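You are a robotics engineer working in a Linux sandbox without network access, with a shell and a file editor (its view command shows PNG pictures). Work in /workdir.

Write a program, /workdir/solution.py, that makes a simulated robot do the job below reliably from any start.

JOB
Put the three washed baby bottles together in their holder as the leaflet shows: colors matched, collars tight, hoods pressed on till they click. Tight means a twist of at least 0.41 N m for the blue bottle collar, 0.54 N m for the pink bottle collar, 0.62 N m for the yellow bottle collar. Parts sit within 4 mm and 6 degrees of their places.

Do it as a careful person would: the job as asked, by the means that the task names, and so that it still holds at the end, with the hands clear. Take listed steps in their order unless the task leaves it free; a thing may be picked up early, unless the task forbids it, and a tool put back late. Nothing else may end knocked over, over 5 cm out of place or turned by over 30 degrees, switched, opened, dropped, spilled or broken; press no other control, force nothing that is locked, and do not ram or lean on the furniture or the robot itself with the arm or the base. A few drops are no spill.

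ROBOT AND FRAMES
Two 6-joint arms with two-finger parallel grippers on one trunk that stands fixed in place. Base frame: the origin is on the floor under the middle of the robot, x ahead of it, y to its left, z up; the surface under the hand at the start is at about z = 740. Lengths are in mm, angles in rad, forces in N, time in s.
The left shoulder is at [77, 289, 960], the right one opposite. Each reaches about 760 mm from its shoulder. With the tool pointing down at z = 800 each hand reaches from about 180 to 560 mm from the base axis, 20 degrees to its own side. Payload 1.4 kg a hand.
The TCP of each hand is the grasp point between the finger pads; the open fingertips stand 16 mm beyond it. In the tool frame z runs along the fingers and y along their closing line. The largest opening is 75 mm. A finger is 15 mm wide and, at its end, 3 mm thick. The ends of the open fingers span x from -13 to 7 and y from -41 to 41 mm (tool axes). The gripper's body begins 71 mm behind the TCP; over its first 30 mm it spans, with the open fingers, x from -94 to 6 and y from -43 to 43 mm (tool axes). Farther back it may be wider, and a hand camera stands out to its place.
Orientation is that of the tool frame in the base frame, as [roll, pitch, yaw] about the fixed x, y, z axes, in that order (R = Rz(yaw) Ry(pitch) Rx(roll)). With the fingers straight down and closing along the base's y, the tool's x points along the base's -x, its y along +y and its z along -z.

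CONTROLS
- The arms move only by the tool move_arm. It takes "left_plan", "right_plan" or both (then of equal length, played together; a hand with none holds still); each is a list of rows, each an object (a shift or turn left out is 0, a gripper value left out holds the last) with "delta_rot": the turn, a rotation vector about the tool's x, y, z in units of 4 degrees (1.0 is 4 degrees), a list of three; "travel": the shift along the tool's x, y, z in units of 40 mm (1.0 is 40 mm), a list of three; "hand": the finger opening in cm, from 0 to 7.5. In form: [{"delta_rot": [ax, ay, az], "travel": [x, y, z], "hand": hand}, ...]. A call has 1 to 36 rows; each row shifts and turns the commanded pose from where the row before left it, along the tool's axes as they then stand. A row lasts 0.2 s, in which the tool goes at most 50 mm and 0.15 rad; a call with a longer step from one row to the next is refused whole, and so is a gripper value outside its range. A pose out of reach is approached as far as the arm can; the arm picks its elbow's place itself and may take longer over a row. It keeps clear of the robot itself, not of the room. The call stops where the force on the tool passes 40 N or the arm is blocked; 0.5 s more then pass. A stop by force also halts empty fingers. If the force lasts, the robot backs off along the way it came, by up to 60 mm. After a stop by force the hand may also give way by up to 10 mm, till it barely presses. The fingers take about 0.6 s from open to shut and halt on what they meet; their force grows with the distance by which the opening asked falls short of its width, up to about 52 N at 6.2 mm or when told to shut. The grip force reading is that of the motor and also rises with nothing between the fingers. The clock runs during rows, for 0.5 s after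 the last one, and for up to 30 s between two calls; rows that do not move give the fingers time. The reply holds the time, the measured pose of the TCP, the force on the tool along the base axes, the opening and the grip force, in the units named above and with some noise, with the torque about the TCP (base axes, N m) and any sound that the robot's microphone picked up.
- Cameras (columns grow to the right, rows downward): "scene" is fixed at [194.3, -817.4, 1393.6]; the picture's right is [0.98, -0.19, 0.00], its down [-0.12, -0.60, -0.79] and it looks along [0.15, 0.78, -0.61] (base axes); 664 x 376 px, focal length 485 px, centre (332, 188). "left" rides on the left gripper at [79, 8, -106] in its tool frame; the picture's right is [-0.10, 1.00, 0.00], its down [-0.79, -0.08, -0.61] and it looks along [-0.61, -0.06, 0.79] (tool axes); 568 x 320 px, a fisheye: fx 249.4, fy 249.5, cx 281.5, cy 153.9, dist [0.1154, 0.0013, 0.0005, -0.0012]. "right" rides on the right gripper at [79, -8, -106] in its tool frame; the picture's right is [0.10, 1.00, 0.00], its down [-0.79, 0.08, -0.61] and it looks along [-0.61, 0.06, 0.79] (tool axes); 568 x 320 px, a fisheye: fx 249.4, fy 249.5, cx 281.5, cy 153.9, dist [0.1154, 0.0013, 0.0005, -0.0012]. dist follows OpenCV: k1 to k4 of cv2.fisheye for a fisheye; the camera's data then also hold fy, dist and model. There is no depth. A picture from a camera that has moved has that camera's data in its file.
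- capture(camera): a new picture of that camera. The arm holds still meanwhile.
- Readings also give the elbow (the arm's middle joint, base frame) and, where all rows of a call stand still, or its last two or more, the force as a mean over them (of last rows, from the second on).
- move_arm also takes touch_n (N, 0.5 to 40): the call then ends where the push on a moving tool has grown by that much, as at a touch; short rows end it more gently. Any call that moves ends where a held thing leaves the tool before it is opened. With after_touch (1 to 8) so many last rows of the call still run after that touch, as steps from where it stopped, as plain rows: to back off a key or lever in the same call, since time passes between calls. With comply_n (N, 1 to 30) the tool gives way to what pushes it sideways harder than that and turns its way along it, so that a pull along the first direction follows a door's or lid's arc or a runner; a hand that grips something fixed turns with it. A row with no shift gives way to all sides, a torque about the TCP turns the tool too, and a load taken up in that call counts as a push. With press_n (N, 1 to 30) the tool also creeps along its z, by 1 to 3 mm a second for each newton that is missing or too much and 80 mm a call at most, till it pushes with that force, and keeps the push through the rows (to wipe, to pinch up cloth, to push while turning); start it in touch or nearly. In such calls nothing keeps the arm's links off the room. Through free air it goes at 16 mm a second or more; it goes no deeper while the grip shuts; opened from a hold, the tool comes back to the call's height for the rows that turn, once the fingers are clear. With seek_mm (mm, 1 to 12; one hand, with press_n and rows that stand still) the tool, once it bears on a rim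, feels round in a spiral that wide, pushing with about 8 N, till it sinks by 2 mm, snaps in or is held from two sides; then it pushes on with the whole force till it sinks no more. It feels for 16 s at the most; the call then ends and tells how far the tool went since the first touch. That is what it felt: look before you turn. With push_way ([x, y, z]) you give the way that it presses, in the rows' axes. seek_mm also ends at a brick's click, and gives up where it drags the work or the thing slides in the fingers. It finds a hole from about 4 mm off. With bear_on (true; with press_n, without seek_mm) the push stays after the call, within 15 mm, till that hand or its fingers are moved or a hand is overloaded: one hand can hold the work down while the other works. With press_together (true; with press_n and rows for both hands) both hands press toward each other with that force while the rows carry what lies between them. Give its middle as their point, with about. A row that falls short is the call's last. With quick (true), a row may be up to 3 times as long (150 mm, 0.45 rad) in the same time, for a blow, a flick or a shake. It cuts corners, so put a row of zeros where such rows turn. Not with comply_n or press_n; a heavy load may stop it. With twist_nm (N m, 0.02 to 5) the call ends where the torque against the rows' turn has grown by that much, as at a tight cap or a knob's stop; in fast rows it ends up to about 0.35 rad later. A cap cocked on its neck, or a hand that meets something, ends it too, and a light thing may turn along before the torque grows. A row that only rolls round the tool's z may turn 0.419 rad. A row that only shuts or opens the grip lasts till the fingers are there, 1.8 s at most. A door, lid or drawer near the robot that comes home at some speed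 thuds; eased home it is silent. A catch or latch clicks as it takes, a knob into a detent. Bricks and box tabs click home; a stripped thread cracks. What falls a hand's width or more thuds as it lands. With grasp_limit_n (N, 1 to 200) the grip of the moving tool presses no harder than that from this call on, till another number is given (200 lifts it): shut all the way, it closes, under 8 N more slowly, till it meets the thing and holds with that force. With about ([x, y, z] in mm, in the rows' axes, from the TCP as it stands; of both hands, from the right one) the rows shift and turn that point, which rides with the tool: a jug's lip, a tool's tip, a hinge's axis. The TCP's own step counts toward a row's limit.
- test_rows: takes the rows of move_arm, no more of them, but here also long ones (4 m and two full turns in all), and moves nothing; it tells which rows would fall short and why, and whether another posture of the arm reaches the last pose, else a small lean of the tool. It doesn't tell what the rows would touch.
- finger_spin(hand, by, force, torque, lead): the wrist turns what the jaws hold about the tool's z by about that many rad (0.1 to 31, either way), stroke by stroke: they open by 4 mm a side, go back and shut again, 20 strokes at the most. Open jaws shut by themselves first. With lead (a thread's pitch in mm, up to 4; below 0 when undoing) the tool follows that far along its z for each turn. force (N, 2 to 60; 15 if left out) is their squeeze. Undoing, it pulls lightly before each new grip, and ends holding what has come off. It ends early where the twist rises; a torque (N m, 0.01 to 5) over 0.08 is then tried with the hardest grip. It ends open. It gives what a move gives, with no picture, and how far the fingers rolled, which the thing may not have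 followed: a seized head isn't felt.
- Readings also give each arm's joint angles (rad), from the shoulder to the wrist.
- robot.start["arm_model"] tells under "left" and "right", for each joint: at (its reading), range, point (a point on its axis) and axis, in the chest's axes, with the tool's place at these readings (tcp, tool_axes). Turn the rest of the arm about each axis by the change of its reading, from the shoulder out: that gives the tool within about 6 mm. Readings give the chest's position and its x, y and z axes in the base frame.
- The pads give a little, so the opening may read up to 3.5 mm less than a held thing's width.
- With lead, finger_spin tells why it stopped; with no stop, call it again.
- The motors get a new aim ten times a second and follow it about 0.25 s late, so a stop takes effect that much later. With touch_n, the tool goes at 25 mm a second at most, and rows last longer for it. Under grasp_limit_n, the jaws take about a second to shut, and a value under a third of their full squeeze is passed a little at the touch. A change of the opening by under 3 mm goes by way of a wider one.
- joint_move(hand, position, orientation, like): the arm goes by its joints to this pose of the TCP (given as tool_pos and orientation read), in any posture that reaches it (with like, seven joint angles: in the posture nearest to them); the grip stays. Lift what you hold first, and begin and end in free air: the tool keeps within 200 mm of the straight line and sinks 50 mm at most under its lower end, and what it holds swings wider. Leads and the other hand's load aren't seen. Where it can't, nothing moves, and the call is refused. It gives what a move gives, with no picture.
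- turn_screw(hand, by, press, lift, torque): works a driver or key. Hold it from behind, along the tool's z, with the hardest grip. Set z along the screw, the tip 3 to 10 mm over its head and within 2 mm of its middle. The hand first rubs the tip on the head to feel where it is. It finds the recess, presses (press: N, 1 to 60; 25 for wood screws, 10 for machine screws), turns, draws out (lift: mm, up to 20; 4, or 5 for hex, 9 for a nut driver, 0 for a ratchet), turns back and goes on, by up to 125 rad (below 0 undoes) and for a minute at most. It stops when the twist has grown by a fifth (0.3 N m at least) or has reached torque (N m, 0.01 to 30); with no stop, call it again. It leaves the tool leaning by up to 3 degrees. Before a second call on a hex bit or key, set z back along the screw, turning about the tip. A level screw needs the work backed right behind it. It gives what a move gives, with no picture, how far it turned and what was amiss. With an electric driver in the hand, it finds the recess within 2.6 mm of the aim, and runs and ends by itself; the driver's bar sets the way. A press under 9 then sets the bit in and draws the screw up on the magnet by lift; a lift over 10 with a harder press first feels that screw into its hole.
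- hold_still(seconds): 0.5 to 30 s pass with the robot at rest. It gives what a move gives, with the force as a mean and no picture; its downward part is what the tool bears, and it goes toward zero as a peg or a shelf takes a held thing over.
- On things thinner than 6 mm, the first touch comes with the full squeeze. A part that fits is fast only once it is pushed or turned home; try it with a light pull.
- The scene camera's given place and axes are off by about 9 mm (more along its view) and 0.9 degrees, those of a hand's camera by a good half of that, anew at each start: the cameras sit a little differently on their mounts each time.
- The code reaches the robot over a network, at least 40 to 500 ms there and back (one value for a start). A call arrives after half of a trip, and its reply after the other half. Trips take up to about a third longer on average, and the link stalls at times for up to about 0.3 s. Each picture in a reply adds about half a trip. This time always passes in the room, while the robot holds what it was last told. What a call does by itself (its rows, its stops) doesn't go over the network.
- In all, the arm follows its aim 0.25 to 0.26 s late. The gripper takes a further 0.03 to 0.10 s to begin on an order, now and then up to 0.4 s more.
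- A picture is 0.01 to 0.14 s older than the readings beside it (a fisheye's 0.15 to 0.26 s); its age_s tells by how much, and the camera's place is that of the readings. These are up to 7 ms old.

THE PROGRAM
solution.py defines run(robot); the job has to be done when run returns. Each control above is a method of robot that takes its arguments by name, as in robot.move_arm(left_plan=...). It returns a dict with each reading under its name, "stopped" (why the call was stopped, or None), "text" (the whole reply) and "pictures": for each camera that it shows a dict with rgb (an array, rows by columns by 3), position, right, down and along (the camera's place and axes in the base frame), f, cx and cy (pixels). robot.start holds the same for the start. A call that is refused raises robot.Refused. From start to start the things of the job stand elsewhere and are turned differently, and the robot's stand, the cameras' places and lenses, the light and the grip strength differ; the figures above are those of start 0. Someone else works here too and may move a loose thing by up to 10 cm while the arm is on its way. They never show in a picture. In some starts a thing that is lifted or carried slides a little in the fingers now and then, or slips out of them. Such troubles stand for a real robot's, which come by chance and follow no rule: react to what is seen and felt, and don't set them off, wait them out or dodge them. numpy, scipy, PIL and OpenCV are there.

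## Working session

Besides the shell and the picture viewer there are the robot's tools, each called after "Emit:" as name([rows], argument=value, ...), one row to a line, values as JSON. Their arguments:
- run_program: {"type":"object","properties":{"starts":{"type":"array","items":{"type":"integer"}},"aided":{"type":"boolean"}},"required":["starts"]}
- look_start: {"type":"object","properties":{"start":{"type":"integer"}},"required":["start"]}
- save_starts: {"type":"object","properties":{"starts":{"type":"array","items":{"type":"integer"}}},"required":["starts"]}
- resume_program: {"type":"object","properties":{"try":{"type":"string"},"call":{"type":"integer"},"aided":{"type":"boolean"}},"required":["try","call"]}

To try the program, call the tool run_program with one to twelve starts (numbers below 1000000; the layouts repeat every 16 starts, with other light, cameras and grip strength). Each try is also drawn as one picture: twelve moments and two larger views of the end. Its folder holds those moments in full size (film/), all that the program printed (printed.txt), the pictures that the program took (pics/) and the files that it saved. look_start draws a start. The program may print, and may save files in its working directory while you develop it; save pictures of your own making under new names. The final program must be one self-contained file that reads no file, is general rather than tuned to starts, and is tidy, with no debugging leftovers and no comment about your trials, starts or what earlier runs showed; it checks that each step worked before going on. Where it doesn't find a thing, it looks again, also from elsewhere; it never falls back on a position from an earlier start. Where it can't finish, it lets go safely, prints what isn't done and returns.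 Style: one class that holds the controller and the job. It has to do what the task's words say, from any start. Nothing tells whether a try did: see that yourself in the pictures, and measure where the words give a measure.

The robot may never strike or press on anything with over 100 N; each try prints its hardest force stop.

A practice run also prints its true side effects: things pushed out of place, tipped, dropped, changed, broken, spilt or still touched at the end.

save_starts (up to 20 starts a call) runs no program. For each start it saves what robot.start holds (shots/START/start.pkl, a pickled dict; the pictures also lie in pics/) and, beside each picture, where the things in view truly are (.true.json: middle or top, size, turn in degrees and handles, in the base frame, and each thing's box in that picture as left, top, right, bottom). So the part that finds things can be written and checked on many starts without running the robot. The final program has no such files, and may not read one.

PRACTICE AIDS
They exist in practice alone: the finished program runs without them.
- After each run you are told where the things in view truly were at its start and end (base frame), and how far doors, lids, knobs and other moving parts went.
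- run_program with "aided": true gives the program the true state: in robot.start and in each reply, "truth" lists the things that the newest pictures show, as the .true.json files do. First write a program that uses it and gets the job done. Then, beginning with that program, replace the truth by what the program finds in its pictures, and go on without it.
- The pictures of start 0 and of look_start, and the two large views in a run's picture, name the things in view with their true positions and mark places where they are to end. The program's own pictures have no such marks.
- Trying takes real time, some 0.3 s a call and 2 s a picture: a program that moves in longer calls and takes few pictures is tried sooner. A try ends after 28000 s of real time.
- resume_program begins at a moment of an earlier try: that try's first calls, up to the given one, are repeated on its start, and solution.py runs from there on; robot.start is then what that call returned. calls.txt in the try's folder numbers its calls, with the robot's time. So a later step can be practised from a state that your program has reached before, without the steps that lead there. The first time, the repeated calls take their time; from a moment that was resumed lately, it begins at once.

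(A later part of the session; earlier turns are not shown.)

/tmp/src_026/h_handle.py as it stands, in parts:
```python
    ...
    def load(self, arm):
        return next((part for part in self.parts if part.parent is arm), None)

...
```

```bash
cd /workdir; cat src/h_handle.py src/i_job.py
```

```text
    # ---------------------------------------------------------------- handling

    def travel(self, arm, goal, opening=None):
        """Moves the hand over everything to goal."""
        arm.parked, arm.opening = False, opening or arm.opening
        width = max(opening or 0, self.read(arm, "gripper_width"))
        self.move(arm, *self.way_over(arm, goal, width), opening=opening)

    def park(self, arm):
        if not arm.parked:
            self.travel(arm, hand_pose(np.array(PARKING) * [1, arm.side, 1], 0.3 * arm.side, 0.3))
            arm.parked = True

    def load(self, arm):
        return next((part for part in self.parts if part.parent is arm), None)

    def near(self, point, distance=110):
        return [part for part in self.parts if norm((self.pose(part)[:3, 3] - point)[:2]) < distance]

    def inspect(self, arm, needed, others=()):
        """Takes a picture and learns from the parts in it; those needed must be where they are expected."""
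        if arm.gripped and not self.holds(arm):
            raise Mishap(f"the {arm.gripped.kind} slipped from the fingers")
        view = self.look(arm)
        for part in dict.fromkeys(each for each in others if each not in needed):
            self.sight(view, part)
        for part in needed:
            match = self.sight(view, part)
            if match is not None and match < 0.55:
                self.doubt = part
                raise Mishap(f"the {part.colour} {part.kind} is not where it was")

    def holds(self, arm):
        return self.read(arm, "gripper_width") > GRASPS[arm.gripped.kind][3] - 4

    def close_on(self, arm, part):
        width = self.grip(arm, 0)
        if abs(width - GRASPS[part.kind][3]) > 3.5:
            part.misses += 1
            raise Mishap(f"the fingers closed to {width:.0f} mm on the {part.kind}")
        arm.gripped = part

    def take_over(self, arm, part):
        """Notes that the hand carries the part, centred between its fingers."""
        self.disturb(part, 0.7)
        self.attach(part, arm)
        part.seated = False
        self.loosen(part, [0.7, 2, 0.7, 0.02, 0.012, 0.02])
        self.pin(part, part.local[:3, 3] * [1, 0, 1], unit(part.local[:3, 2] * [1, 0, 1]),
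                 [99, 0.4, 99, 0.004, 9, 0.004])

    def reach_for(self, arm, part, heading, tilt, deeper=0.0):
        """Brings the open fingers round a standing part; after a miss they go a little less deep."""
        def goal(rise=0.0):
            pose = self.grasp_pose(part.kind, self.pose(part)[:3, 3], heading, tilt)
            return raised(pose, rise - deeper + part.misses % 3)

        self.park(self.arms[OTHER[arm.name]])
        rise, arm.tilt = self.rise_over(part) + deeper, tilt
        self.travel(arm, goal(rise), GRASPS[part.kind][2])
        self.inspect(arm, [part], self.near(self.pose(part)[:3, 3]))
        self.move(arm, goal(rise - 10), goal(), step=12)
        self.inspect(arm, [part])
        self.settle(arm, goal(), within=1.2)

    def fetch(self, part, place, route):
        """Picks up a part that is meant for place."""
        arm, handle = self.arms[route.hand], self.handle_of(part)
        self.reach_for(arm, handle, route.take, route.tilt)
        self.pick_up(arm, part, place)

    def pick_up(self, arm, part, place):
        rise = 20 + (0 if part.parent is None else 50 if part.kind == "vent" else 25)
        self.close_on(arm, self.handle_of(part))
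        self.take_over(arm, part)
        part.place = place
        self.inspect(arm, [part])
        self.move(arm, self.within_reach(arm, raised(self.tool(arm), rise)), step=12)

    def holding_at(self, arm, target, heading):
        """The hand's pose at which the part that it carries has the target's foot and axis."""
        held, pose = inv(self.tool(arm)) @ self.pose(self.load(arm)), hand_pose(0, heading, arm.tilt)
        axes = rot(leaning(pose[:3, :3] @ held[:3, 2], target[:3, 2])) @ pose[:3, :3]
        return frame(axes, target[:3, 3] - axes @ held[:3, 3])

    def seating(self, part, place):
        return apply(inv(self.pose(place)), self.pose(part)[:3, 3])

    def insert(self, arm, part, place, heading):
        """Lowers a carried part into or onto its place until it rests there; the hand keeps hold of it."""
        def goal(height, aside=(0, 0)):
            return self.holding_at(arm, self.pose(place) @ frame(np.eye(3), [*aside, height]), heading)

        def check(*needed):
            self.inspect(arm, needed, self.near(self.pose(place)[:3, 3]) + self.riders(part))

        clear, close, rest, _ = HEIGHTS[part.kind]
        self.travel(arm, goal(clear + 16))
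        check(part, place)
        for aside in ((0, 0), (0, 0), (0, 1.2), (0, -1.2), (1.2, 0), (-1.2, 0)):
            if close < clear < self.seating(part, place)[2]:
                self.move(arm, goal(clear + 6), goal(close, aside), step=10)
            else:
                self.move(arm, goal(close, aside), step=10)
            check(part)
            self.settle(arm, goal(close, aside), within=0.7)
            self.move(arm, goal(rest - 1.5, aside), step=5, push=0)
            self.move(arm, self.tool(arm), push=4)
            self.disturb(place, 0.4)
            self.disturb(part, 0.3)
            check(part)
            if self.seating(part, place)[2] < rest + 3.5:
                return
        raise Mishap(f"the {part.colour} {part.kind} does not go in")

    def heard(self, *sounds):
        return any(sound in line for line in self.reading["text"].splitlines() if "heard" in line for sound in sounds)

    def press_home(self, arm, hood):
        for force in (10, 17, 24, 31):
            self.move(arm, self.tool(arm), push=force)
            if self.heard("snap", "click"):
                return
        raise Mishap(f"the {hood.colour} hood does not click")

    def withdraw(self, arm, part):
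        """Lifts the open hand off a stack and looks at the part that it has left there."""
        top = max(self.pose(each)[2, 3] + each.shape.height for each in self.stack_of(part))
        self.move(arm, self.within_reach(arm, raised(self.tool(arm), top + 25 - self.tool(arm)[2, 3])), step=15)
        self.inspect(arm, [part], self.stack_of(part))

    def sits_right(self, part):
        local = self.local(part)
        return norm(local[:2, 3]) < 3.2 and local[2, 3] < HEIGHTS[part.kind][2] + 3 and norm(local[:2, 2]) < 0.09

    def fit_on(self, arm, part, place, heading):
        """Puts a carried part in its place."""
        height = HEIGHTS[part.kind][2 if part.kind == "collar" else 3]
        self.insert(arm, part, place, heading)
        if part.kind == "hood":
            self.press_home(arm, part)
        self.let_go(arm)
        self.attach(part, place)
        self.loosen(part, [0.7, 0.7, 1.5, 0.02, 0.02, 0])
        self.disturb(place, 0.4)
        self.pin(part, height * EZ, EZ, [0.5 if part.kind == "bottle" else 1.5] * 2 + [1.5, 0.02, 0.02, 9])
        self.withdraw(arm, part)
        if not self.sits_right(part):
            self.doubt = part
            raise Mishap(f"the {part.colour} {part.kind} does not sit right")
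        part.seated = True
        if part.kind != "collar":
            self.pin(part, height * EZ, EZ, [99, 99, 0.3, 0.008, 0.008, 9])

    def free_spot(self, part, sources, targets):
        """The route to a free place among the parts from which the part is easily taken on to targets."""
        grid, obstacles = self.floor_grid(WORK_AREA, 15.0).reshape(-1, 3), self.obstacles_to_come(self.riders(part))
        grid = grid[[cv2.pointPolygonTest(self.ground, tuple(point[:2]), False) > 0 for point in grid]]
        room = self.gaps(np.eye(4), np.c_[grid, 0 * grid[:, 0]], obstacles)[0].min(1)
        handle, routes = self.handle_of(part), []
        while room.max() > part.shape.radius + 15 and len(routes) < 8:
            spot = grid[(np.minimum(room, 70) - 0.02 * norm(grid - TWIST_PLACE, axis=1)).argmax()]
            ways = self.best_approaches(handle.kind, spot + self.handle_height(part) * EZ, 45, obstacles)
            route, onward = self.route(sources, ways), self.route(ways, targets)
            route.spot, route.merit, route.ease = spot, min(route.merit, onward.merit), min(route.ease, onward.ease)
            routes.append(route)
            room = np.where(norm(grid - spot, axis=1) < 60, 0, room)
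        if not routes:
            raise Unfinished(f"there is no free place for the {part.colour} {part.kind}")
        return max(routes, key=lambda route: route.merit)

    def set_down(self, arm, part, targets):
        """Stands a carried part on the table."""
        route = self.free_spot(part, {(arm.name, arm.tilt): (1, None)}, targets)
        spot = route.spot
        self.travel(arm, self.holding_at(arm, frame(np.eye(3), spot + 25 * EZ), route.give))
        self.inspect(arm, [part], self.near(spot, 160))
        self.move(arm, self.holding_at(arm, frame(np.eye(3), spot - 2 * EZ), route.give), step=6, push=0)
        self.move(arm, self.tool(arm), push=3)
        self.let_go(arm)
        self.put(part, None, frame(np.eye(3), [*self.pose(part)[:2, 3], TABLE]), [2, 2, 0.3, 0.002, 0.002, 0.002])
        self.withdraw(arm, part)

    def deliver(self, arm):
        """Takes the carried part to its place, or to the table if its turn has not come or this hand cannot."""
        part = self.load(arm)
        targets = self.ways_to(part, part.place)
        ease, heading = targets[arm.name, arm.tilt]
        if part.kind == "vent" or ease > 0 and (part.kind == "bottle") == (part.place.kind == "cup"):
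            self.fit_on(arm, part, part.place, heading)
        else:
            self.set_down(arm, part, targets)

    # ---------------------------------------------------------------- collars

    def stroke_plan(self, collar):
        """The hand, tilt and falling run of headings for the longest stroke round a collar on its bottle."""
        options = []
        for (hand, tilt), (headings, ease) in self.approaches(
                "collar", self.pose(collar)[:3, 3] - 4 * EZ, 55, self.obstacles(self.stack_of(collar))).items():
            for first, last in combinations(range(len(headings)), 2):
                span, least = headings[last] - headings[first], ease[first:last + 1].min()
                if least > 0 and span < 1.7:
                    merit = span * min(1, least / 0.6) - 0.5 * abs(tilt - 0.5) - 0.1 * abs(SWINGS[[first, last]].sum())
                    options.append((merit, self.arms[hand], tilt, headings[first:last + 1][::-1]))
        if not options:
            raise Unfinished(f"no hand can turn the {collar.colour} collar")
        return max(options, key=lambda option: option[0])[1:]

    def run_down(self, collar):
        """Screws a collar down in the holder, stroke by stroke, pushing so that the bottle stays.

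        Gives the arm, whose open fingers are still round the collar."""
        arm, tilt, headings = self.stroke_plan(collar)
        span = headings[0] - headings[-1]
        self.reach_for(arm, collar, headings[0], tilt, deeper=2)
        for _ in range(int(22 / span)):
            if collar.turned > 8 and self.local(collar)[2, 3] < HEIGHTS["collar"][3] + 0.8:
                return arm
            self.close_on(arm, collar)
            start, foot = self.tool(arm), self.pose(collar)[:3, 3]
            self.move(arm, *[turned(start, (heading - headings[0]) * EZ, foot) for heading in headings[1:]],
                      step=20, turn=0.2, push=12)
            collar.turned += span
            self.let_go(arm)
            self.disturb(collar, 0.6)
            self.loosen(collar, [0, 0, 0.6, 0, 0, 0])
            self.move(arm, *[self.grasp_pose("collar", foot - 2 * EZ, heading, tilt) for heading in headings[-2::-1]],
                      step=20, turn=0.2)
            self.inspect(arm, [collar], self.stack_of(collar))
            self.settle(arm, self.grasp_pose("collar", self.pose(collar)[:3, 3] - 2 * EZ, headings[0], tilt), 1.5)
        raise Mishap(f"the {collar.colour} collar does not run down its thread")

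    def twist(self, bottle, upper, lower, angle):
        """Turns the collar's hand and the bottle's hand against each other; gives the twist between them."""
        aims = {}
        for arm, way in ((upper, -1), (lower, 1)):
            axis = arm.aim @ inv(self.tool(arm)) @ self.pose(bottle)
            aims[arm.name] = [turned(arm.aim, way * angle * share * axis[:3, 2], axis[:3, 3])
                              for share in (0.35, 0.7, 1, 1, 1)]
        if not self.send(aims):
            raise Mishap(f"the hands were stopped: {self.reading['stopped']}")
        return (self.read(upper, "moment") - self.read(lower, "moment"))[2] / 2

    def twist_tight(self, collar, upper, lower, heading):
        """Grips the body of the bottle that the upper hand holds by its collar, and twists as far as the arms go."""
        def grasp(back=0):
            return hand_pose(apply(self.pose(bottle), 40 * EZ), heading, 1.35) @ frame(np.eye(3), -back * EZ)

        bottle, steps = collar.parent, 0
        self.travel(lower, grasp(110), 75)
        try:
            for back in (45, 0):
                self.inspect(lower, [bottle])
                self.move(lower, grasp(back), step=15)
            self.inspect(lower, [bottle])
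            self.settle(lower, grasp(), within=1.5)
            self.close_on(lower, bottle)
            while not collar.tight and steps < 16:
                collar.tight, steps = self.twist(bottle, upper, lower, 0.04) > 2 * TIGHT[collar.colour], steps + 1
            while steps and self.twist(bottle, upper, lower, -0.04) > 0.25:
                steps -= 1
        finally:
            lower.gripped = None
            self.send({upper.name: [self.slack(upper)] * 3, lower.name: [self.slack(lower)] * 3 + [75]})
            self.move(lower, self.tool(lower) @ frame(np.eye(3), -110 * EZ), step=25)
            self.disturb(bottle, 1)

    def tighten(self, collar):
        """The bottle turns in its cup, so it is lifted out and the collar is twisted tight against the other hand."""
        upper, bottle = self.run_down(collar), collar.parent
        lower, across = self.arms[OTHER[upper.name]], (1.6 if upper.name == "right" else -1.1)
        self.pick_up(upper, bottle, bottle.parent)
        for _ in range(8):
            self.travel(upper, self.holding_at(upper, frame(np.eye(3), TWIST_PLACE), across))
            self.inspect(upper, [bottle], self.riders(bottle))
            self.twist_tight(collar, upper, lower, -across)
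            if collar.tight:
                return self.park(lower)
        raise Mishap(f"the {collar.colour} collar does not get tight")

    # ---------------------------------------------------------------- mishaps

    def lose(self, part):
        """Notes that a part, with what is in it or screwed on it, has to be searched for."""
        screwed = self.handle_of(part) is not part
        for rider in self.riders(part)[1:]:
            if rider.kind != "vent" and not (screwed and rider.kind != "hood"):
                self.lose(rider)
        self.put(part, None, self.pose(part), np.ones(6))
        part.seated = False
        self.lost.append(self.riders(part))
        self.parts = [each for each in self.parts if each not in self.lost[-1]]
        self.wanted[part.kind, part.colour] += 1

    def get_clear(self):
        """After a mishap each hand keeps what it carries, lets go of all else, and rises."""
        for arm in self.arms.values():
            load = self.load(arm)
            if load and not self.holds(arm):
                self.lose(load)
            if not arm.parked:
                if not self.load(arm):
                    self.let_go(arm)
                balls = self.balls(arm, self.read(arm, "gripper_width"))
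                goal = self.lifted(raised(self.tool(arm), 15), balls, self.obstacles())
                self.move(arm, self.within_reach(arm, goal), step=12)
        self.shaken = False

    def look_from(self, arm, poses):
        """Pictures from these poses of the hand, each moved as far as need be to be safe and within reach."""
        self.park(self.arms[OTHER[arm.name]])
        views = []
        for pose in poses:
            for _ in range(2):
                pose = self.within_reach(arm, self.lifted(pose, self.balls(arm, 75), self.obstacles()))
            if self.leeway(arm, pose) > 0:
                self.travel(arm, pose, 75)
                views.append(self.look(arm))
        return views

    def look_around(self, point):
        """Pictures of the neighbourhood of a point from three sides."""
        arm = min((arm for arm in self.arms.values() if not self.load(arm)),
                  key=lambda arm: norm(arm.points[0] - point))
        poses = []
        for swing in (-0.9, 0, 0.9):
            tries = [hand_pose(point, self.bearing(arm, point) + swing, tilt) @ frame(np.eye(3), [45, 0, -170])
                     for tilt in (0.3, 0.45, 0.6, 0.75, 0.9)]
            poses.append(next((pose for pose in tries if self.leeway(arm, pose) > 0.05), tries[-1]))
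        return self.look_from(arm, poses)

    def look_everywhere(self):
        """Pictures of the whole work place, from other poses than those of the first survey."""
        return [view for arm in self.arms.values() if not self.load(arm) for view in self.look_from(arm, [
            self.survey_pose(arm, x - 30, y + 35, z + 15, 0.8 * heading - 0.2, tilt, 0)
            for x, y, z, heading, tilt, _ in SURVEY])]

    def review(self, views, point):
        """Checks the things round a point against the pictures; what is not there any more is lost."""
        marks = [self.on(cup, "bottle") or cup for cup in self.cups.values()]
        if np.mean([self.confirm(views, mark) for mark in marks]) < 0.5:
            self.holder.seated = False
        for part in self.near(point, 170):
            if part not in self.parts or part.kind == "cup" or self.carrier(part) or self.covered(part):
                continue
            if self.holder in self.chain_of(part) and not self.holder.seated:
                continue
            if not self.confirm(views, part):
                for each in self.riders(self.rack)[1:] if part.parent is self.rack else [part]:
                    self.lose(each)
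            elif part.parent and part.parent is part.place:
                part.seated = self.sits_right(part) and (part.seated or part.kind != "hood")

    def covered(self, part):
        order = list(HEIGHTS)
        return part.kind != "bottle" and any(self.on(part.parent, kind) for kind in order[order.index(part.kind) + 1:]
                                             if part.parent)

    def find_again(self):
        """Searches for what is lost or in doubt: where it was, and failing that everywhere."""
        suspect = self.doubt or (self.lost[0][0] if self.lost else self.holder)
        if suspect and self.ground is not None:
            point = self.pose(suspect)[:3, 3]
            point[2] = TABLE + (80 if self.holder in self.chain_of(suspect) else 30)
            views = self.look_around(point)
            self.review(views, point)
            self.doubt, count = None, self.wanted.total()
            self.identify(views, point[:2] + [[-230], [230]])
            if self.all_found() or self.wanted.total() < count:
                return
        views = self.look_everywhere()
        if self.ground is not None:
            for part in [each for each in self.parts if each.parent is None]:
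                if not self.confirm(views, part):
                    self.lose(part)
        self.identify(views, least=0.5)
        if not self.all_found():
            raise Unfinished("not found: " + (", ".join(" ".join(each[::-1]) for each in self.wanted) or "the holder"))

    def all_found(self):
        return not self.wanted and self.holder and self.holder.seated

    # ---------------------------------------------------------------- the job

    def find_parts(self):
        views = self.survey()
        self.calibrate(views)
        self.balance(views)
        self.identify(views)
        if not self.all_found():
            self.find_again()
        self.note_surroundings()

    def on(self, parent, kind):
        return next((part for part in self.parts if parent and part.parent is parent and part.kind == kind), None)

    def place_for(self, kind, colour):
        cup = self.cups.get(colour)
        return cup if kind == "bottle" else self.on(cup, "bottle")

    def loose(self, kind):
        return [part for part in self.parts if part.kind == kind and part.parent in (None, self.rack)]

    def left_to_do(self):
        """Kind and colour of each place that is not yet filled as it should be, in the leaflet's order."""
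        fitted = {(kind, colour): self.on(self.place_for(kind, colour), kind) for kind in HEIGHTS for colour in COLOURS}
        return [key for key, part in fitted.items() if not (part and part.seated and (part.tight or key[0] != "collar"))]

    def clear_behind_holder(self):
        """Fetches forward a part that the bottles would put out of the hands' reach."""
        loose, place = [part for part in self.parts if part.parent is None], self.cups["pink"]
        for part in (each for each in loose if each.kind != "bottle" and not each.place):
            sources = self.ways_from(part)
            later = max(self.ways_from(part, self.obstacles_to_come(loose + list(self.cups.values()))).values())[0]
            if later < min(0.45, max(sources.values())[0] - 0.2):
                return self.fetch(part, place, self.free_spot(part, sources, self.ways_to(part, place)))
        self.cleared = True

    def fetch_next(self, kind, colours):
        """Picks up the part of this kind that is easiest to bring to one of these bottles."""
        options = []
        for part in self.loose(kind):
            sources = self.ways_from(part)
            for place in (self.place_for(kind, colour) for colour in colours if part.colour in (colour, "green", "amber")):
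                options.append((self.route(sources, self.ways_to(part, place)), part, place))
        if not options:
            raise Unfinished(f"there is no {kind} left")
        route, part, place = max(options, key=lambda option: option[0].merit)
        if route.ease < 0.15 and kind == "vent":
            spare = [(self.route(self.ways_from(vent), self.ways_to(vent, place)), vent)
                     for vent in self.parts if vent.kind == kind and vent.seated and not self.covered(vent)]
            route, part = max(spare + [(route, part)], key=lambda option: option[0].merit)
        elif route.ease < 0.15:
            detour = self.free_spot(part, self.ways_from(part), self.ways_to(part, place))
            route = detour if detour.ease > route.ease + 0.1 else route
        self.fetch(part, place, route)

    def go_on_with(self, kind, colours):
        """The next move toward having this kind of part fitted on the bottles of these colours."""
        begun = next(filter(None, (self.on(self.place_for(kind, colour), kind) for colour in colours)), None)
        if not begun:
            self.fetch_next(kind, colours)
        elif begun.seated:
            self.tighten(begun)
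        else:
            self.fetch(begun, begun.parent, self.route(self.ways_from(begun), self.ways_to(begun, begun.parent)))

    def check_all(self):
        point = self.pose(self.holder)[:3, 3]
        self.review(self.look_around(point + 110 * EZ), point)
        self.checked = self.all_found() and not self.left_to_do()

    def next_step(self):
        carrying, due = [arm for arm in self.arms.values() if self.load(arm)], self.left_to_do()
        if self.shaken:
            self.get_clear()
        elif self.doubt and self.carrier(self.doubt):
            self.disturb(self.doubt, 5)
            self.doubt = None
        elif self.doubt or not self.all_found():
            self.find_again()
        elif carrying:
            self.park(self.arms[OTHER[carrying[0].name]])
            self.deliver(carrying[0])
        elif not self.cleared:
            self.clear_behind_holder()
        elif due:
            self.go_on_with(due[0][0], [colour for kind, colour in due if kind == due[0][0]])
        else:
            self.check_all()

    def work(self):
        mishaps = 0
        for _ in range(150):
            try:
                self.next_step()
            except Mishap as mishap:
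                print(f"Trying again: {mishap}.")
                self.shaken, mishaps = True, mishaps + 1
            if self.checked or mishaps > 15:
                break

    def stand_down(self):
        """Puts down what the hands still hold and takes them clear."""
        for _ in range(3):
            try:
                if self.shaken:
                    self.get_clear()
                for arm in sorted(self.arms.values(), key=lambda arm: bool(self.load(arm))):
                    if self.load(arm):
                        self.set_down(arm, self.load(arm), self.ways_to(self.load(arm), self.load(arm).place))
                    self.park(arm)
                return
            except (Mishap, Unfinished, self.robot.Refused):
                self.shaken = True

    def run(self):
        try:
            self.find_parts()
            self.work()
        except (Mishap, Unfinished, self.robot.Refused) as trouble:
            print(f"Stopped: {trouble}.")
        self.stand_down()
        due = ", ".join(f"{kind} of the {colour} bottle" for kind, colour in self.left_to_do())
        print(f"Not done: {due}." if due else "All three bottles are put together.")
```

```bash
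cd /workdir; cat tools/traced.py tools/fake.py tools/dev.py tools/ed.py; cat tools/show.py
```

```text
from dev import *
from main import *
import main
class Traced(BottleAssembler):
    events=None; base_call=0; depth=0; quiet=False
    def n(s): return s.base_call+len(s.robot.log)
    def note(s,tag,**k):
        if s.events is None: s.events=[]
        s.events.append(dict(k,tag=tag,call=s.n(),t=s.reading['time_s']))
    def snap(s): return dict(parts=[(p.kind,p.colour,s.pose(p),getattr(p.parent,'kind',getattr(p.parent,'name',None))) for p in s.parts],tools={h:s.tool(a) for h,a in s.arms.items()})
    def sight(s,view,part):
        m=super().sight(view,part); view.__dict__.setdefault('seen',{})[id(part)]=m; return m
    def look(s,arm):
        v=super().look(arm); s.last=v; v.call=s.n(); v.pic=sum(e[0]=='capture' for e in s.robot.log)-1; return v
    def inspect(s,arm,needed,others=()):
        n=s.n()
        try: return super().inspect(arm,needed,others)
        finally:
          if s.n()>n:
            v=s.last; s.note('inspect',who=sys._getframe(2 if sys._getframe(1).f_code.co_name=='check' else 1).f_code.co_name,hand=arm.name,needed=[s.parts.index(q) for q in needed],seen={i:v.seen[id(p)] for i,p in enumerate(s.parts) if id(p) in getattr(v,'seen',{})},truth=s.robot.truth,pic=v.pic,camera=s.camera(v),openings=v.openings,**s.snap())
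    def move_hands(s,goals,**k):
        r=super().move_hands(goals,**k)
        s.note('move',who=[f.name for f in traceback.extract_stack() if f.filename.endswith('main.py') and f.name!='move'][-1],push=k.get('push'),
               **{h:dict(miss=(s.tool(s.arms[h])-g[-1])[:3,3],lead=s.lead(s.arms[h]),q=s.arms[h].q,play=s.arms[h].play,load=s.load(s.arms[h]) and (s.load(s.arms[h]).kind,s.load(s.arms[h]).colour,s.pose(s.load(s.arms[h])),h)) for h,g in goals.items()},truth=s.reading.get('truth'))
        return r
    def checkpoint(s):
        if s.quiet or s.n()==getattr(s,'saved',0): return
        s.saved=s.n()
        r,e,l=s.robot,s.events,s.__dict__.pop('last',None); n=s.n(); s.robot=s.events=None
        try: pickle.dump(s,open(f'state{n}.pkl','wb'))
        finally: s.robot,s.events=r,e
        s.dump()
    def dump(s): s.robot.save(); pickle.dump(s.events,open('events.pkl','wb'))
def _wrap(name,save):
    def f(s,*a,**k):
        if save: s.checkpoint()
        d=' '.join(f'{x.colour} {x.kind}' if hasattr(x,'kind') else x.name if hasattr(x,'mount') else '%s %.2f take %.2f give %.2f ease %.2f'%(x.hand,x.tilt,x.take,x.give,x.ease) if hasattr(x,'give') else '%.2f'%x if isinstance(x,float) else x if isinstance(x,str) else '' for x in a)
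        s.note('call',name=name,what=d); r=getattr(BottleAssembler,name)(s,*a,**k)
        s.note('done',name=name,result=r if isinstance(r,(float,str,bool)) else None); return r
    setattr(Traced,name,f)
for name in('fetch','fit_on','set_down','run_down','tighten','twist','press_home','close_on','find_again','get_clear','check_all','lose','next_step','set_upright','look_everywhere'):
    if hasattr(BottleAssembler,name): _wrap(name,name=='next_step')
def finish(a):
    try: a.work()
    except (Mishap,Unfinished) as e: main.print('Stopped: %s'%e)
    a.stand_down(); main.print(str(a.left_to_do()))
Traced.finish=finish
def go(robot,resume=None,entry='run'):
    R=Rec(robot); t=time.time()
    if resume:
        a=pickle.load(open(resume,'rb')); a.robot=R; a.base_call=int(resume.split('state')[-1][:-4])
    else: a=Traced(R)
    main.print=lambda t:(a.note('say',text=t),print(a.n(),t))
    try: getattr(a,entry)()
    except Exception as e: a.note('crash',text=traceback.format_exc()); print('CRASH',repr(e),[(f.name,f.lineno) for f in traceback.extract_tb(e.__traceback__) if 'main' in f.filename][-3:]); a.checkpoint()
    finally: a.dump(); print('calls',a.n(),'real %.0f cpu %.0f'%(time.time()-t,time.process_time()))
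"""a perfect kinematic robot without pictures: runs the job's logic and checks the paths against the obstacle model"""
from traced import *
class Fake:
    class Refused(Exception): pass
    def __init__(s,a): s.a=a; s.log=[]; s.truth=None; s.r=dict(a.reading); s.cmd={h:a.arms[h].aim.copy() for h in HANDS}; s.rows=0; s.worst={}
    def move_arm(s,**k):
        a=s.a; who=[f.name for f in traceback.extract_stack() if f.filename.endswith('main.py')]; s.rows+=max(len(v) for v in k.values())+2.5
        for h in HANDS:
            arm=a.arms[h]
            for row in k.get(h+'_plan',[]):
                if 'hand' in row:
                    kind=[f.f_locals.get('part').kind for f,_ in traceback.walk_stack(None) if f.f_code.co_name=='close_on']
                    s.r[h+'_gripper_width']=row['hand']*10 or GRASPS[kind[0]][3]
                s.cmd[h]=s.cmd[h]@frame(rot(np.radians(np.array(row.get('delta_rot',[0,0,0]))*4)),np.array(row.get('travel',[0,0,0]))*40)
                q=a.joints(arm,s.cmd[h])-arm.bias-arm.strain; q0=a.joints(arm,s.pose(h)); q=q0+np.sign(q-q0)*np.maximum(abs(q-q0)-FRICTION_LAG,0)
                P=a.chain(arm,q)[0]; s.r[h+'_tool_pos']=P[:3,3]; s.r[h+'_orientation']=Rotation.from_matrix(P[:3,:3]).as_euler('xyz')
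                if 'travel' in who:
                    T=a.true_tool(a.posture(arm,q))[0]; g=np.maximum(*a.gaps(T,a.balls(arm,s.r[h+'_gripper_width']),a.obstacles())).min()
                    key=who[who.index('travel')-1]; s.worst[key]=min(s.worst.get(key,(99,))[0],g),
                    s.worst['lee']=min(s.worst.get('lee',(9,))[0],a.leeway(arm,T)),
        if 'twist' in who: s.r['left_moment']=s.r['right_moment']=[0,0,0]; s.k=getattr(s,'k',0)+1; up=[h for h in HANDS if len(a.riders(a.arms[h]))>1][0]; s.r[up+'_moment']=[0,0,[1,2,3,1,0][(s.k-1)%5]]
        s.r['text']='heard: snap'; s.r['stopped']=None; s.log.append(('move_arm',)); return dict(s.r)
    def pose(s,h): return frame(Rotation.from_euler('xyz',s.r[h+'_orientation']).as_matrix(),s.r[h+'_tool_pos'])
class Blind(Traced):
    quiet=True
    def seating(s,p,q):
        v=super().seating(p,q); return v-3*EZ
    def inspect(s,arm,needed,others=()):
        s.robot.log.append(('capture',))
        if sys._getframe(1).f_code.co_name=='run_down': s.mean[needed[0].unknowns[2]]-=.9
    def review(s,views,point): pass
    def look(s,arm): s.robot.log.append(('capture',))
for s in map(int,sys.argv[1:]):
    a=pickle.load(open(f'/tmp/world{s}.pkl','rb')); a.__class__=Blind
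    a.robot=Fake(a); t=time.process_time()
    try: a.work(); a.stand_down()
    except Exception as e: print(s,repr(e),[(f.name,f.lineno) for f in traceback.extract_tb(e.__traceback__)][-3:])
    C=lambda n:[e['what'] for e in a.events if e.get('name')==n and e['tag']=='call']
    print(s,a.left_to_do(),'calls',len(a.robot.log),'sim s %.0f'%(a.robot.rows*.2),'cpu %.0f'%(time.process_time()-t),{k:round(float(v[0]),2) for k,v in a.robot.worst.items()},C('set_down'),'hard',[w for w in C('fetch') if float(w.split()[-1])<.35],len(C('fit_on')))
"""dev harness: recording / replaying robots, traced controller"""
import os; os.environ.setdefault('OMP_NUM_THREADS','1'); os.environ.setdefault('OPENBLAS_NUM_THREADS','1')
import sys; sys.path[:0]=['/workdir/tools','/workdir/src']
import pickle, time, glob, numpy as np, cv2, traceback
cv2.setNumThreads(1)
np.set_printoptions(precision=2,suppress=True,linewidth=190)
class Rec:
    def __init__(s,robot): s.r=robot; s.start=robot.start; s.Refused=robot.Refused; s.log=[]; s.truth=robot.start.get('truth')
    def __getattr__(s,n):
        def f(**k):
            t=time.time(); r=getattr(s.r,n)(**k); c=dict(r)
            if n=='capture': c['pictures']={h:{a:b for a,b in p.items() if a!='rgb'} for h,p in r['pictures'].items()}
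            s.log.append((n,k,c,time.time()-t))
            if n=='capture': s.truth=r.get('truth')
            return r
        return f
    def save(s,f='rec.pkl'): pickle.dump((s.start,s.log),open(f,'wb'))
def picture_files(d): return sorted((f for f in glob.glob(d+'/pics/*.png') if '/000_' not in f),key=lambda f:int(os.path.basename(f).split('_')[0]))
class Replay:
    class Refused(Exception): pass
    class End(BaseException): pass
    def __init__(s,d,i=0): s.start,s.all=pickle.load(open(d+'/rec.pkl','rb')); s.log=s.all[:i]; s.truth=s.start.get('truth'); s.files=picture_files(d)
    def __getattr__(s,n):
        def f(**k):
            while len(s.log)<len(s.all) and s.all[len(s.log)][0]=='hold_still'!=n: s.log.append(s.all[len(s.log)])
            if len(s.log)>=len(s.all): raise s.End('log ended')
            e=s.all[len(s.log)]
            if e[0]!=n: raise s.End('call %d: %s, recorded %s'%(len(s.log),n,e[0]))
            r=e[2]
            if n=='capture':
                s.truth=r.get('truth'); rgb=cv2.imread(s.files[sum(x[0]==n for x in s.log)])[...,::-1]
                r=dict(r,pictures={h:dict(p,rgb=rgb) for h,p in r['pictures'].items()})
            s.log.append(e); return r
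        return f
def sub(f,a,b,n=1):
    f=f if '/' in f else '/workdir/src/'+f
    s=open(f).read(); assert a in s,(f,a); open(f,'w').write(s.replace(a,b) if n==0 else s.replace(a,b,n))
def cut(f,a,b,new):
    f=f if '/' in f else '/workdir/src/'+f
    s=open(f).read(); i=s.index(a); j=s.index(b,i) if b else len(s); open(f,'w').write(s[:i]+new+s[j:])
"""show.py RUN [first last] : trace with errors against the truth;  show.py RUN -p call,call,... : overlays"""
from dev import *
from main import *
from montage import montage
def kind_of(t): k=[k for k in('collar','hood','baby','stand','vent','nipple','holder') if k in t['name']]; return {'baby':'bottle'}.get(k[0],k[0]) if k else None
def true_foot(part,truth,off=0):
    k,c,P,_=part; C=[]
    for t in truth or []:
        if k=='cup' and kind_of(t)=='holder':
            a=np.radians(t['yaw']); C+=[(np.array([*t['centre'][:2],t['foot_top_z'][0]])+j*88*np.array([np.cos(a),np.sin(a),0]),t['tilt']) for j in(-1,0,1)]
        elif kind_of(t)==k and (c not in COLOURS or c in t['name']): C.append((np.array([*t['centre'][:2],t['foot_top_z'][0]]),t['tilt']))
    if not C: return None,None
    p,tilt=min(C,key=lambda p:norm(p[0]-P[:3,3]-off))
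    return (p,tilt) if norm(p-P[:3,3]-off)<45 or c in COLOURS and k!='cup' else (None,None)
def mid(part): return np.array([*apply(part[2],EZ*PROFILES[part[0]][np.argmax([p[1] for p in PROFILES[part[0]]])][1]/2)[:2],part[2][2,3]])
def gauge(E):
    for e in E:
        if e['tag']=='inspect' and e['truth']:
            D=[(t-mid(p)) for p in e['parts'] for t in [true_foot(p,e['truth'])[0]] if t is not None and p[3] not in HANDS]
            if len(D)>2: return np.median(D,0)*[1,1,0]
    return np.zeros(3)
def run_dir(r): return glob.glob('/workdir/runs/%s*'%r.replace('_','_start'))[0] if '/' not in r else r
def overlay(d,e,a,crop=None):
    st,L=pickle.load(open(d+'/rec.pkl','rb')); p=[x for x in L if x[0]=='capture'][e['pic']][2]['pictures'][e['hand']]
    im=cv2.imread(picture_files(d)[e['pic']]); v=SimpleNamespace(focal=np.array([p['f'],p['fy']]),centre=np.array([p['cx'],p['cy']]),bend=np.r_[p['dist'][::-1],1])
    g=min(2.5,110/im[:200].mean()); im=cv2.resize(np.uint8(np.clip(im*max(g,1),0,255)),None,fx=2,fy=2,interpolation=cv2.INTER_CUBIC); C=e['camera']
    for i,(k,c,P,_) in enumerate(e['parts']):
        if i in e['seen'] or i in e['needed']:
            pts=apply(P,a.outline(a.shapes[k],apply(inv(P),C[:3,3]),3.)[0])
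            for u in (a.project(v,C,pts)+.5)*2-.5: cv2.circle(im,(int(u[0]*8),int(u[1]*8)),7,(0,0,255) if i in e['needed'] else (0,255,0),-1,cv2.LINE_AA,3)
    im=im[::-1,::-1]
    return im[:,248:888].copy() if crop else im.copy()
if __name__=='__main__':
    d=run_dir(sys.argv[1]); E=pickle.load(open(d+'/events.pkl','rb')); off=gauge(E)
    if len(sys.argv)>2 and sys.argv[2] in('-p','-w'):
        a=BottleAssembler.__new__(BottleAssembler); a.shapes={k:a.make_shape(k) for k in PROFILES}; C=list(map(int,sys.argv[3].split(',')))
        S=[e for c in C for e in E if e['tag']=='inspect' and e['call']==c]; wide=sys.argv[2]=='-w'
        montage([overlay(d,e,a,not wide) for e in S],'/workdir/view/a.png',min(len(S),2 if wide else 3),.7 if wide else .8,['%d %s'%(e['call'],e['who']) for e in S]); sys.exit()
    lo,hi=(int(sys.argv[2]),int(sys.argv[3])) if len(sys.argv)>3 else (0,1e9); st,L=pickle.load(open(d+'/rec.pkl','rb'))
    f=lambda v:'(%s)'%' '.join('%.1f'%x for x in v)
    for e in E:
        if not lo<=e['call']<=hi: continue
        if e['tag']=='call' and e['name'] not in('next_step','close_on','twist'): print(e['call'],e['name'],e['what'])
        if e['tag']=='done' and e['name']=='twist': print('%.2f'%e['result'],end=' ')
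        if e['tag'] in('crash','say'): print(e['call'],e['text'].strip().split('\n')[-1])
        if e['tag']=='inspect':
            s='  %d %s %s'%(e['call'],e['who'],e['hand'][0].upper()); T=[]
            for i in e['needed']:
                p=e['parts'][i]; t,tilt=true_foot(p,e['truth'],off); m=e['seen'].get(i); T.append(t)
                s+=' | %s %s z%.1f t%.1f'%(p[0],'--' if m is None else '%.2f'%m,p[2][2,3],np.degrees(np.arccos(p[2][2,2])))+(' err%s t%d'%(f(mid(p)+off-t),tilt) if t is not None else '')
            if len(T)==2:
                s+=' || est'+f(mid(e['parts'][e['needed'][0]])-e['parts'][e['needed'][1]][2][:3,3])+(' true'+f(T[0]-T[1]) if all(t is not None for t in T) else '')
            print(s,'o:',' '.join('%s%.1f'%(e['parts'][i][0][:2],m) for i,m in e['seen'].items() if i not in e['needed'] and m is not None))
```

```bash
cd /workdir; cat solution.py; ls runs; cat tools/calls.py; free -m; df -h /workdir /tmp | cat
```

```text
import sys; sys.path.insert(0,'/workdir/tools')
from traced import *
def run(robot):
    R=Rec(robot); a=Traced(R); out=[]
    for hand in ('right',):
      arm=a.arms[hand]
      def rows(*poses):
        P=arm.aim; r=[]
        for T in poses:
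            r.append({'travel':(((T-P)[:3,3]@P[:3,:3])/40).tolist(),'delta_rot':(np.degrees(rotvec(P[:3,:3].T@T[:3,:3]))/4).tolist()}); P=T
        return r
      for x,y,tilt,sw in product((190,220,250,290),(-350,-200,-50,50,150,250),(.35,.65),(-1.2,0,1.2)):
        p=np.array([x,y,755.]); T=hand_pose(p,a.bearing(arm,p)+sw,tilt)
        if a.leeway(arm,T)<0.02: continue
        r=R.test_rows(right_plan=rows(hand_pose([350,(y-200)/2,950],0.3*(y>0),.3),raised(T,100),T)); out.append((x,y,tilt,sw,a.joints(arm,T),r['text'],{k:v for k,v in r.items() if k not in('truth','text')}))
    pickle.dump(out,open('map.pkl','wb')); print(out[0][5:]); 
    T=hand_pose([520,-150,880],.3,.5); a.move(arm,T); P=a.read_pose('right'); t=a.reading['time_s']
    r=R.joint_move(hand='right',position=a.reading['right_tool_pos'],orientation=a.reading['right_orientation'],like=a.reading['right_joint angles']); a.take_reading(r)
    print('joint_move',r['time_s']-t,(a.read_pose('right')-P)[:3,3],r['right_contact_force'],r['text'][-300:])
    arm.aim=P
    for i in range(6):
        a.send({'right':[shifted(arm.aim,[(-1)**i*-30,(-1)**i*30,(-1)**i*30])]*4}); print((arm.aim-a.read_pose('right'))[:3,3],(a.joints(arm,arm.aim)-arm.q)*1000)
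    R.save()
002_start1
003_start0
004_start0
004_start5
005_start0
006_start0
007_start0
008_start0
009_start0
010_start0
011_start0
012_start0
013_start0
014_start0
015_start0
016_start7
017_start0
017_start5
018_start0
019_start0
020_start0
020_start12
020_start2
020_start6
020_start7
020_start9
021_start1
021_start10
021_start11
021_start13
021_start14
021_start15
021_start3
021_start4
021_start5
021_start8
022_start16
022_start18
022_start20
022_start24
023_start24
024_start24
025_start24
026_start16
026_start18
026_start20
026_start22
026_start24
026_start31
027_start16
"""calls.py RUN first last : raw calls with the misses of the moves"""
from show import *
d=run_dir(sys.argv[1]); E=pickle.load(open(d+'/events.pkl','rb')); st,L=pickle.load(open(d+'/rec.pkl','rb')); base=min(e['call'] for e in E) if E[0]['call']>40 else 0
np.set_printoptions(precision=1)
M={e['call']:e for e in E if e['tag']=='move'}
for c in range(int(sys.argv[2]),int(sys.argv[3])+1):
    n,k,r,_=L[c-1-base]
    if n=='capture': print(c,'capture'); continue
    for h in HANDS:
        if h+'_plan' in k:
            s='%d %s n%d dt%.1f'%(c,h[0].upper(),len(k[h+'_plan']),r['time_s']-[x[2].get('time_s') for x in L[:c-1-base] if x[2].get('time_s')][-1])
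            s+=' p%s F%s w%.0f'%(np.array(r[h+'_tool_pos']),np.round(r[h+'_contact_force']).astype(int),r[h+'_gripper_width'])
            if c in M and h in M[c]: m=M[c][h]; s+=' %s push %s miss%s lead%s q%s'%(M[c]['who'],M[c]['push'],m['miss'],np.round(m['lead']*1000).astype(int),np.array2string(m['q'],precision=2))
            print(s,(r['stopped'] or '')[:60],' '.join(l for l in r['text'].splitlines() if 'heard' in l or 'short' in l or 'reach' in l)[:100])
               total        used        free      shared  buff/cache   available
Mem:            3984         344        3541          13         328        3640
Swap:              0           0           0
Filesystem      Size  Used Avail Use% Mounted on
/dev/vda        252G  4.7G   77G   6% /
/dev/vda        252G  4.7G   77G   6% /
```

```bash
cd /workdir; ls runs/027_start16 runs/027_start16/*/ | head -40; cat runs/027_start16/printed.txt | cut -c1-400 | tail -30; tail -20 runs/027_start16/calls.txt | cut -c1-200; ls /tmp/*.py; ls -la --time-style=full-iso solution.py runs/027_start16
```

```text
runs/027_start16:
calls.txt
film
film.png
map.pkl
pics
printed.txt
solution.py

runs/027_start16/film/:
00_0s.png
01_0s.png
02_0s.png
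03_5s.png
04_5s.png
05_5s.png
06_5s.png
07_5s.png
08_5s.png
09_10s.png
10_10s.png
11_10s.png

runs/027_start16/pics/:
000_left.json
000_left.png
000_right.json
000_right.png
000_scene.json
000_scene.png
("right hand would fall short: row 2, 3 (row 2: the arm would meet the robot's body; short by 19.0 mm and 0.157 rad; no clear posture reaches the last pose from here)", {'stopped': None, 'right hand would fall short': "row 2, 3 (row 2: the arm would meet the robot's body; short by 19.0 mm and 0.157 rad; no clear posture reaches the last pose from here)", 'pictures': {}})
Traceback (most recent call last):
  File "solution.py", line 17, in run
    T=hand_pose([520,-150,880],.3,.5); a.move(arm,T); P=a.read_pose('right'); t=a.reading['time_s']
                                       ~~~~~~^^^^^^^
  File "/workdir/src/main.py", line 450, in move
    if not self.move_hands({arm.name: poses}, **manner):
           ~~~~~~~~~~~~~~~^^^^^^^^^^^^^^^^^^^^^^^^^^^^^
  File "/workdir/tools/traced.py", line 23, in move_hands
    s.note('move',who=[f.name for f in traceback.extract_stack() if f.filename.endswith('main.py') and f.name!='move'][-1],push=k.get('push'),
                      ~~~~~~~~~~~~~~~~~~~~~~~~~~~~~~~~~~~~~~~~~~~~~~~~~~~~~~~~~~~~~~~~~~~~~~~~~~~~~~~~~~~~~~~~~~~~~~~~^^^^
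IndexError: list index out of range
103 5.8 s test_rows
104 5.8 s test_rows
105 5.9 s test_rows
106 6.0 s test_rows
107 6.0 s test_rows
108 6.1 s test_rows
109 6.1 s test_rows
110 6.2 s test_rows
111 6.2 s test_rows
112 6.3 s test_rows
113 6.3 s test_rows
114 6.4 s test_rows
115 6.5 s test_rows
116 6.5 s test_rows
117 6.6 s test_rows
118 6.6 s test_rows
119 6.7 s test_rows
120 6.7 s test_rows
121 6.8 s test_rows
122 9.6 s move_arm
/tmp/a.py
/tmp/att.py
/tmp/b.py
/tmp/c.py
/tmp/col.py
/tmp/d.py
/tmp/e1.py
/tmp/e2.py
/tmp/e3.py
/tmp/e4.py
/tmp/ev.py
/tmp/f.py
/tmp/hold.py
/tmp/lay.py
/tmp/m1.py
/tmp/plot.py
/tmp/slide.py
/tmp/st.py
/tmp/t.py
/tmp/t1.py
/tmp/t10.py
/tmp/t11.py
/tmp/t2.py
/tmp/t3.py
/tmp/t4.py
/tmp/t5.py
/tmp/t6.py
/tmp/t7.py
/tmp/t8.py
/tmp/t9.py
/tmp/v.py
-rw-r--r-- 1 agent agent 1484 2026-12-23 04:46:23.236133595 +0000 solution.py

runs/027_start16:
total 1184
drwxr-xr-x  4 agent agent    4096 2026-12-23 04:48:43.644127289 +0000 .
drwxr-xr-x 52 agent agent    4096 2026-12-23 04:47:35.356130356 +0000 ..
-rw-r--r--  1 agent agent    2331 1970-01-01 00:00:00.000000000 +0000 calls.txt
drwxr-xr-x  2 agent agent    4096 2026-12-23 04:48:43.632127290 +0000 film
-rw-r--r--  1 agent agent 1119304 1970-01-01 00:00:00.000000000 +0000 film.png
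-rw-r--r--  1 agent agent   58909 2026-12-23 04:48:31.608213559 +0000 map.pkl
drwxr-xr-x  2 agent agent    4096 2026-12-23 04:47:35.913745019 +0000 pics
-rw-r--r--  1 agent agent    1339 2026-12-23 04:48:33.796127732 +0000 printed.txt
-rw-r--r--  1 agent agent    1484 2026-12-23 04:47:35.363445017 +0000 solution.py
```

```bash
cd /workdir; export PYTHONWARNINGS=ignore; cat /tmp/m1.py; cat /tmp/ev.py; python - <<'E'
import pickle,glob,collections
C=collections.Counter(); K=collections.Counter()
for d in sorted(glob.glob('/workdir/runs/026*')):
    st,L=pickle.load(open(d+'/rec.pkl','rb'))
    for i,(n,k,r,_) in enumerate(L):
        for key in r: K[key]+=1
        if 'heard' in r: C[(n,repr(r['heard']))]+=1
        if r.get('stopped'): C[r['stopped'][:90]]+=1
        for key in r:
            if 'reach' in key: print(d[-3:],i+1,key,r[key])
print(C); print(K)
E
```

```text
import sys; sys.path.insert(0,'/workdir/tools')
from traced import *
import re
o=pickle.load(open('runs/027_start16/map.pkl','rb'))
st,L=pickle.load(open('runs/026_start16/rec.pkl','rb'))
class R: start=st
a=BottleAssembler(R); arm=a.arms['right']
B=[];K=[]
for x,y,t,sw,q,text,r in o:
    bad=str([v for k,v in r.items() if 'short' in k])
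    p=np.array([x,y,755.]); T=hand_pose(p,a.bearing(arm,p)+sw,t)
    m=re.match(r'..row 3 \(row 3: the arm would meet the robot.s body; short by ([\d.]+)',bad)
    if m: B.append(raised(T,float(m.group(1))))
    elif bad=='[]': K.append(T)
balls=a.balls(arm,75,False)
def gap(T,X,Z):
    P=apply(T,balls[:,:3]); d=np.c_[P[:,0]-X,P[:,2]-Z]; 
    g=np.where(d.max(1)>0,norm(np.maximum(d,0),axis=1),d.max(1))-balls[:,3]; return g.min(),g.argmin()
res=sorted((np.std([gap(T,X,Z)[0] for T in B]),X,Z,np.mean([gap(T,X,Z)[0] for T in B]),min(gap(T,X,Z)[0] for T in K)) for X in range(110,200,5) for Z in range(820,940,5))
for r in res[:6]: print(np.round(r,1))
X,Z=res[0][1:3]
print([(round(gap(T,X,Z)[0]),int(gap(T,X,Z)[1])) for T in B]); print([round(gap(T,X,Z)[0]) for T in K])
print([round(gap(T,150,925)[0]) for T in B]); print([round(gap(T,150,925)[0]) for T in K])
import sys; sys.path.insert(0,'/workdir/tools')
from show import *
for d in sorted(glob.glob('/workdir/runs/%s*'%sys.argv[1])):
    st,L=pickle.load(open(d+'/rec.pkl','rb')); print('==',d[-8:],len(L))
    last={}; tools={h:np.array(st[h+'_tool_pos']) for h in HANDS}; W={h:75 for h in HANDS}; hist=[]
    for i,(n,k,r,_) in enumerate(L):
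        if 'left_tool_pos' in r: tools={h:np.array(r[h+'_tool_pos']) for h in HANDS}; W={h:r[h+'_gripper_width'] for h in HANDS}
        hist.append(tools)
        if r.get('heard'): print(i,'heard',r['heard'])
        T=r.get('truth') or []
        for t in T:
            if sum(u['name']==t['name'] for u in T)>1 or 'nipple' in t['name'] or t['name']=='bottle vent' or 'centre' not in t: continue
            c=np.array(t['centre'],float)
            if t['name'] in last:
                j,c0=last[t['name']]
                if norm(c-c0)>6:
                    near=min(norm((H[h]-p)[:2]) for H in hist[j:i+1] for h in HANDS for p in (c,c0))
                    if near>45: print(j,i,t['name'],c0,c,'tilt',t.get('tilt'),'near %.0f'%near)
            last[t['name']]=(i,c)
t16 165 right hand out of reach, approached as far as the arm can row 5 (row 5: the arm would meet the robot's body; short by 13.0 mm and 0.0 rad)
t16 167 right hand out of reach, approached as far as the arm can row 5 (row 5: the arm would meet the robot's body; short by 4.0 mm and 0.0 rad)
t16 168 right hand out of reach, approached as far as the arm can row 1 (row 1: the arm would meet the robot's body; short by 6.0 mm and 0.017 rad)
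t16 169 right hand out of reach, approached as far as the arm can row 2 (row 2: the arm would meet the robot's body; short by 3.0 mm and 0.0 rad)
t16 206 right hand out of reach, approached as far as the arm can row 5 (row 5: the arm is stretched; short by 7.0 mm and 0.0 rad)
t16 208 right hand out of reach, approached as far as the arm can row 1 (row 1: the arm is stretched; short by 35.0 mm and 0.07 rad)
Counter({'stopped in row 15 (right hand): the arm was blocked; the commanded pose is now the measure': 8, ('move_arm', "'snap'"): 4, 'stopped in row 7 (left hand): the arm was blocked; the commanded pose is now the measured ': 4, 'stopped in row 16 (right hand): the arm was blocked; the commanded pose is now the measure': 4, 'stopped in row 14 (right hand): the arm was blocked; the commanded pose is now the measure': 3, 'stopped in row 11 (left hand): the arm was blocked; the commanded pose is now the measured': 3, 'stopped in row 4 (right hand): the arm was blocked; the commanded pose is now the measured': 2, 'stopped in row 17 (right hand): the arm was blocked; the commanded pose is now the measure': 2, 'stopped in row 13 (right hand): the arm was blocked; the commanded pose is now the measure': 2, 'stopped in row 7 (right hand): the force on the tool passed its limit at 40 N (the reading': 1, 'stopped in row 6 (left hand): the arm was blocked; the commanded pose is now the measured ': 1, 'stopped in row 26 (left hand): the arm was blocked (hand on something outside); the comman': 1, 'stopped in row 18 (right hand): the arm was blocked; the commanded pose is now the measure': 1, 'stopped in row 12 (right hand): the arm was blocked; the commanded pose is now the measure': 1, 'stopped in row 14 (left hand): the force on the tool passed its limit at 40 N (the reading':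 1, 'stopped in row 7 (right hand): the arm was blocked; the commanded pose is now the measured': 1})
Counter({'stopped': 4935, 'text': 4935, 'truth': 4935, 'pictures': 4935, 'time_s': 3574, 'left_tool_pos': 3574, 'left_orientation': 3574, 'left_contact_force': 3574, 'left_moment': 3574, 'left_gripper_width': 3574, 'left_finger_force': 3574, 'left_joint angles': 3574, 'left_elbow': 3574, 'right_tool_pos': 3574, 'right_orientation': 3574, 'right_contact_force': 3574, 'right_moment': 3574, 'right_gripper_width': 3574, 'right_finger_force': 3574, 'right_joint angles': 3574, 'right_elbow': 3574, 'chest position': 3574, 'chest axes': 3574, 'left_mean force': 3551, 'right_mean force': 3551, "right joints allow a turn about the tool's z of": 1934, "left joints allow a turn about the tool's z of": 1916, 'taken': 1361, 'stops so far': 776, 'stopped in row 15 (right hand)': 8, 'right hand out of reach, approached as far as the arm can': 6, 'heard': 4, 'stopped in row 7 (left hand)': 4, 'stopped in row 16 (right hand)': 4, 'stopped in row 14 (right hand)': 3, 'stopped in row 11 (left hand)': 3, 'stopped in row 7 (right hand)': 2, 'stopped in row 4 (right hand)': 2, 'stopped in row 17 (right hand)': 2, 'stopped in row 13 (right hand)': 2, 'stopped in row 6 (left hand)': 1, 'stopped in row 26 (left hand)': 1, 'stopped in row 18 (right hand)': 1, 'stopped in row 12 (right hand)': 1, 'stopped in row 14 (left hand)': 1})
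```

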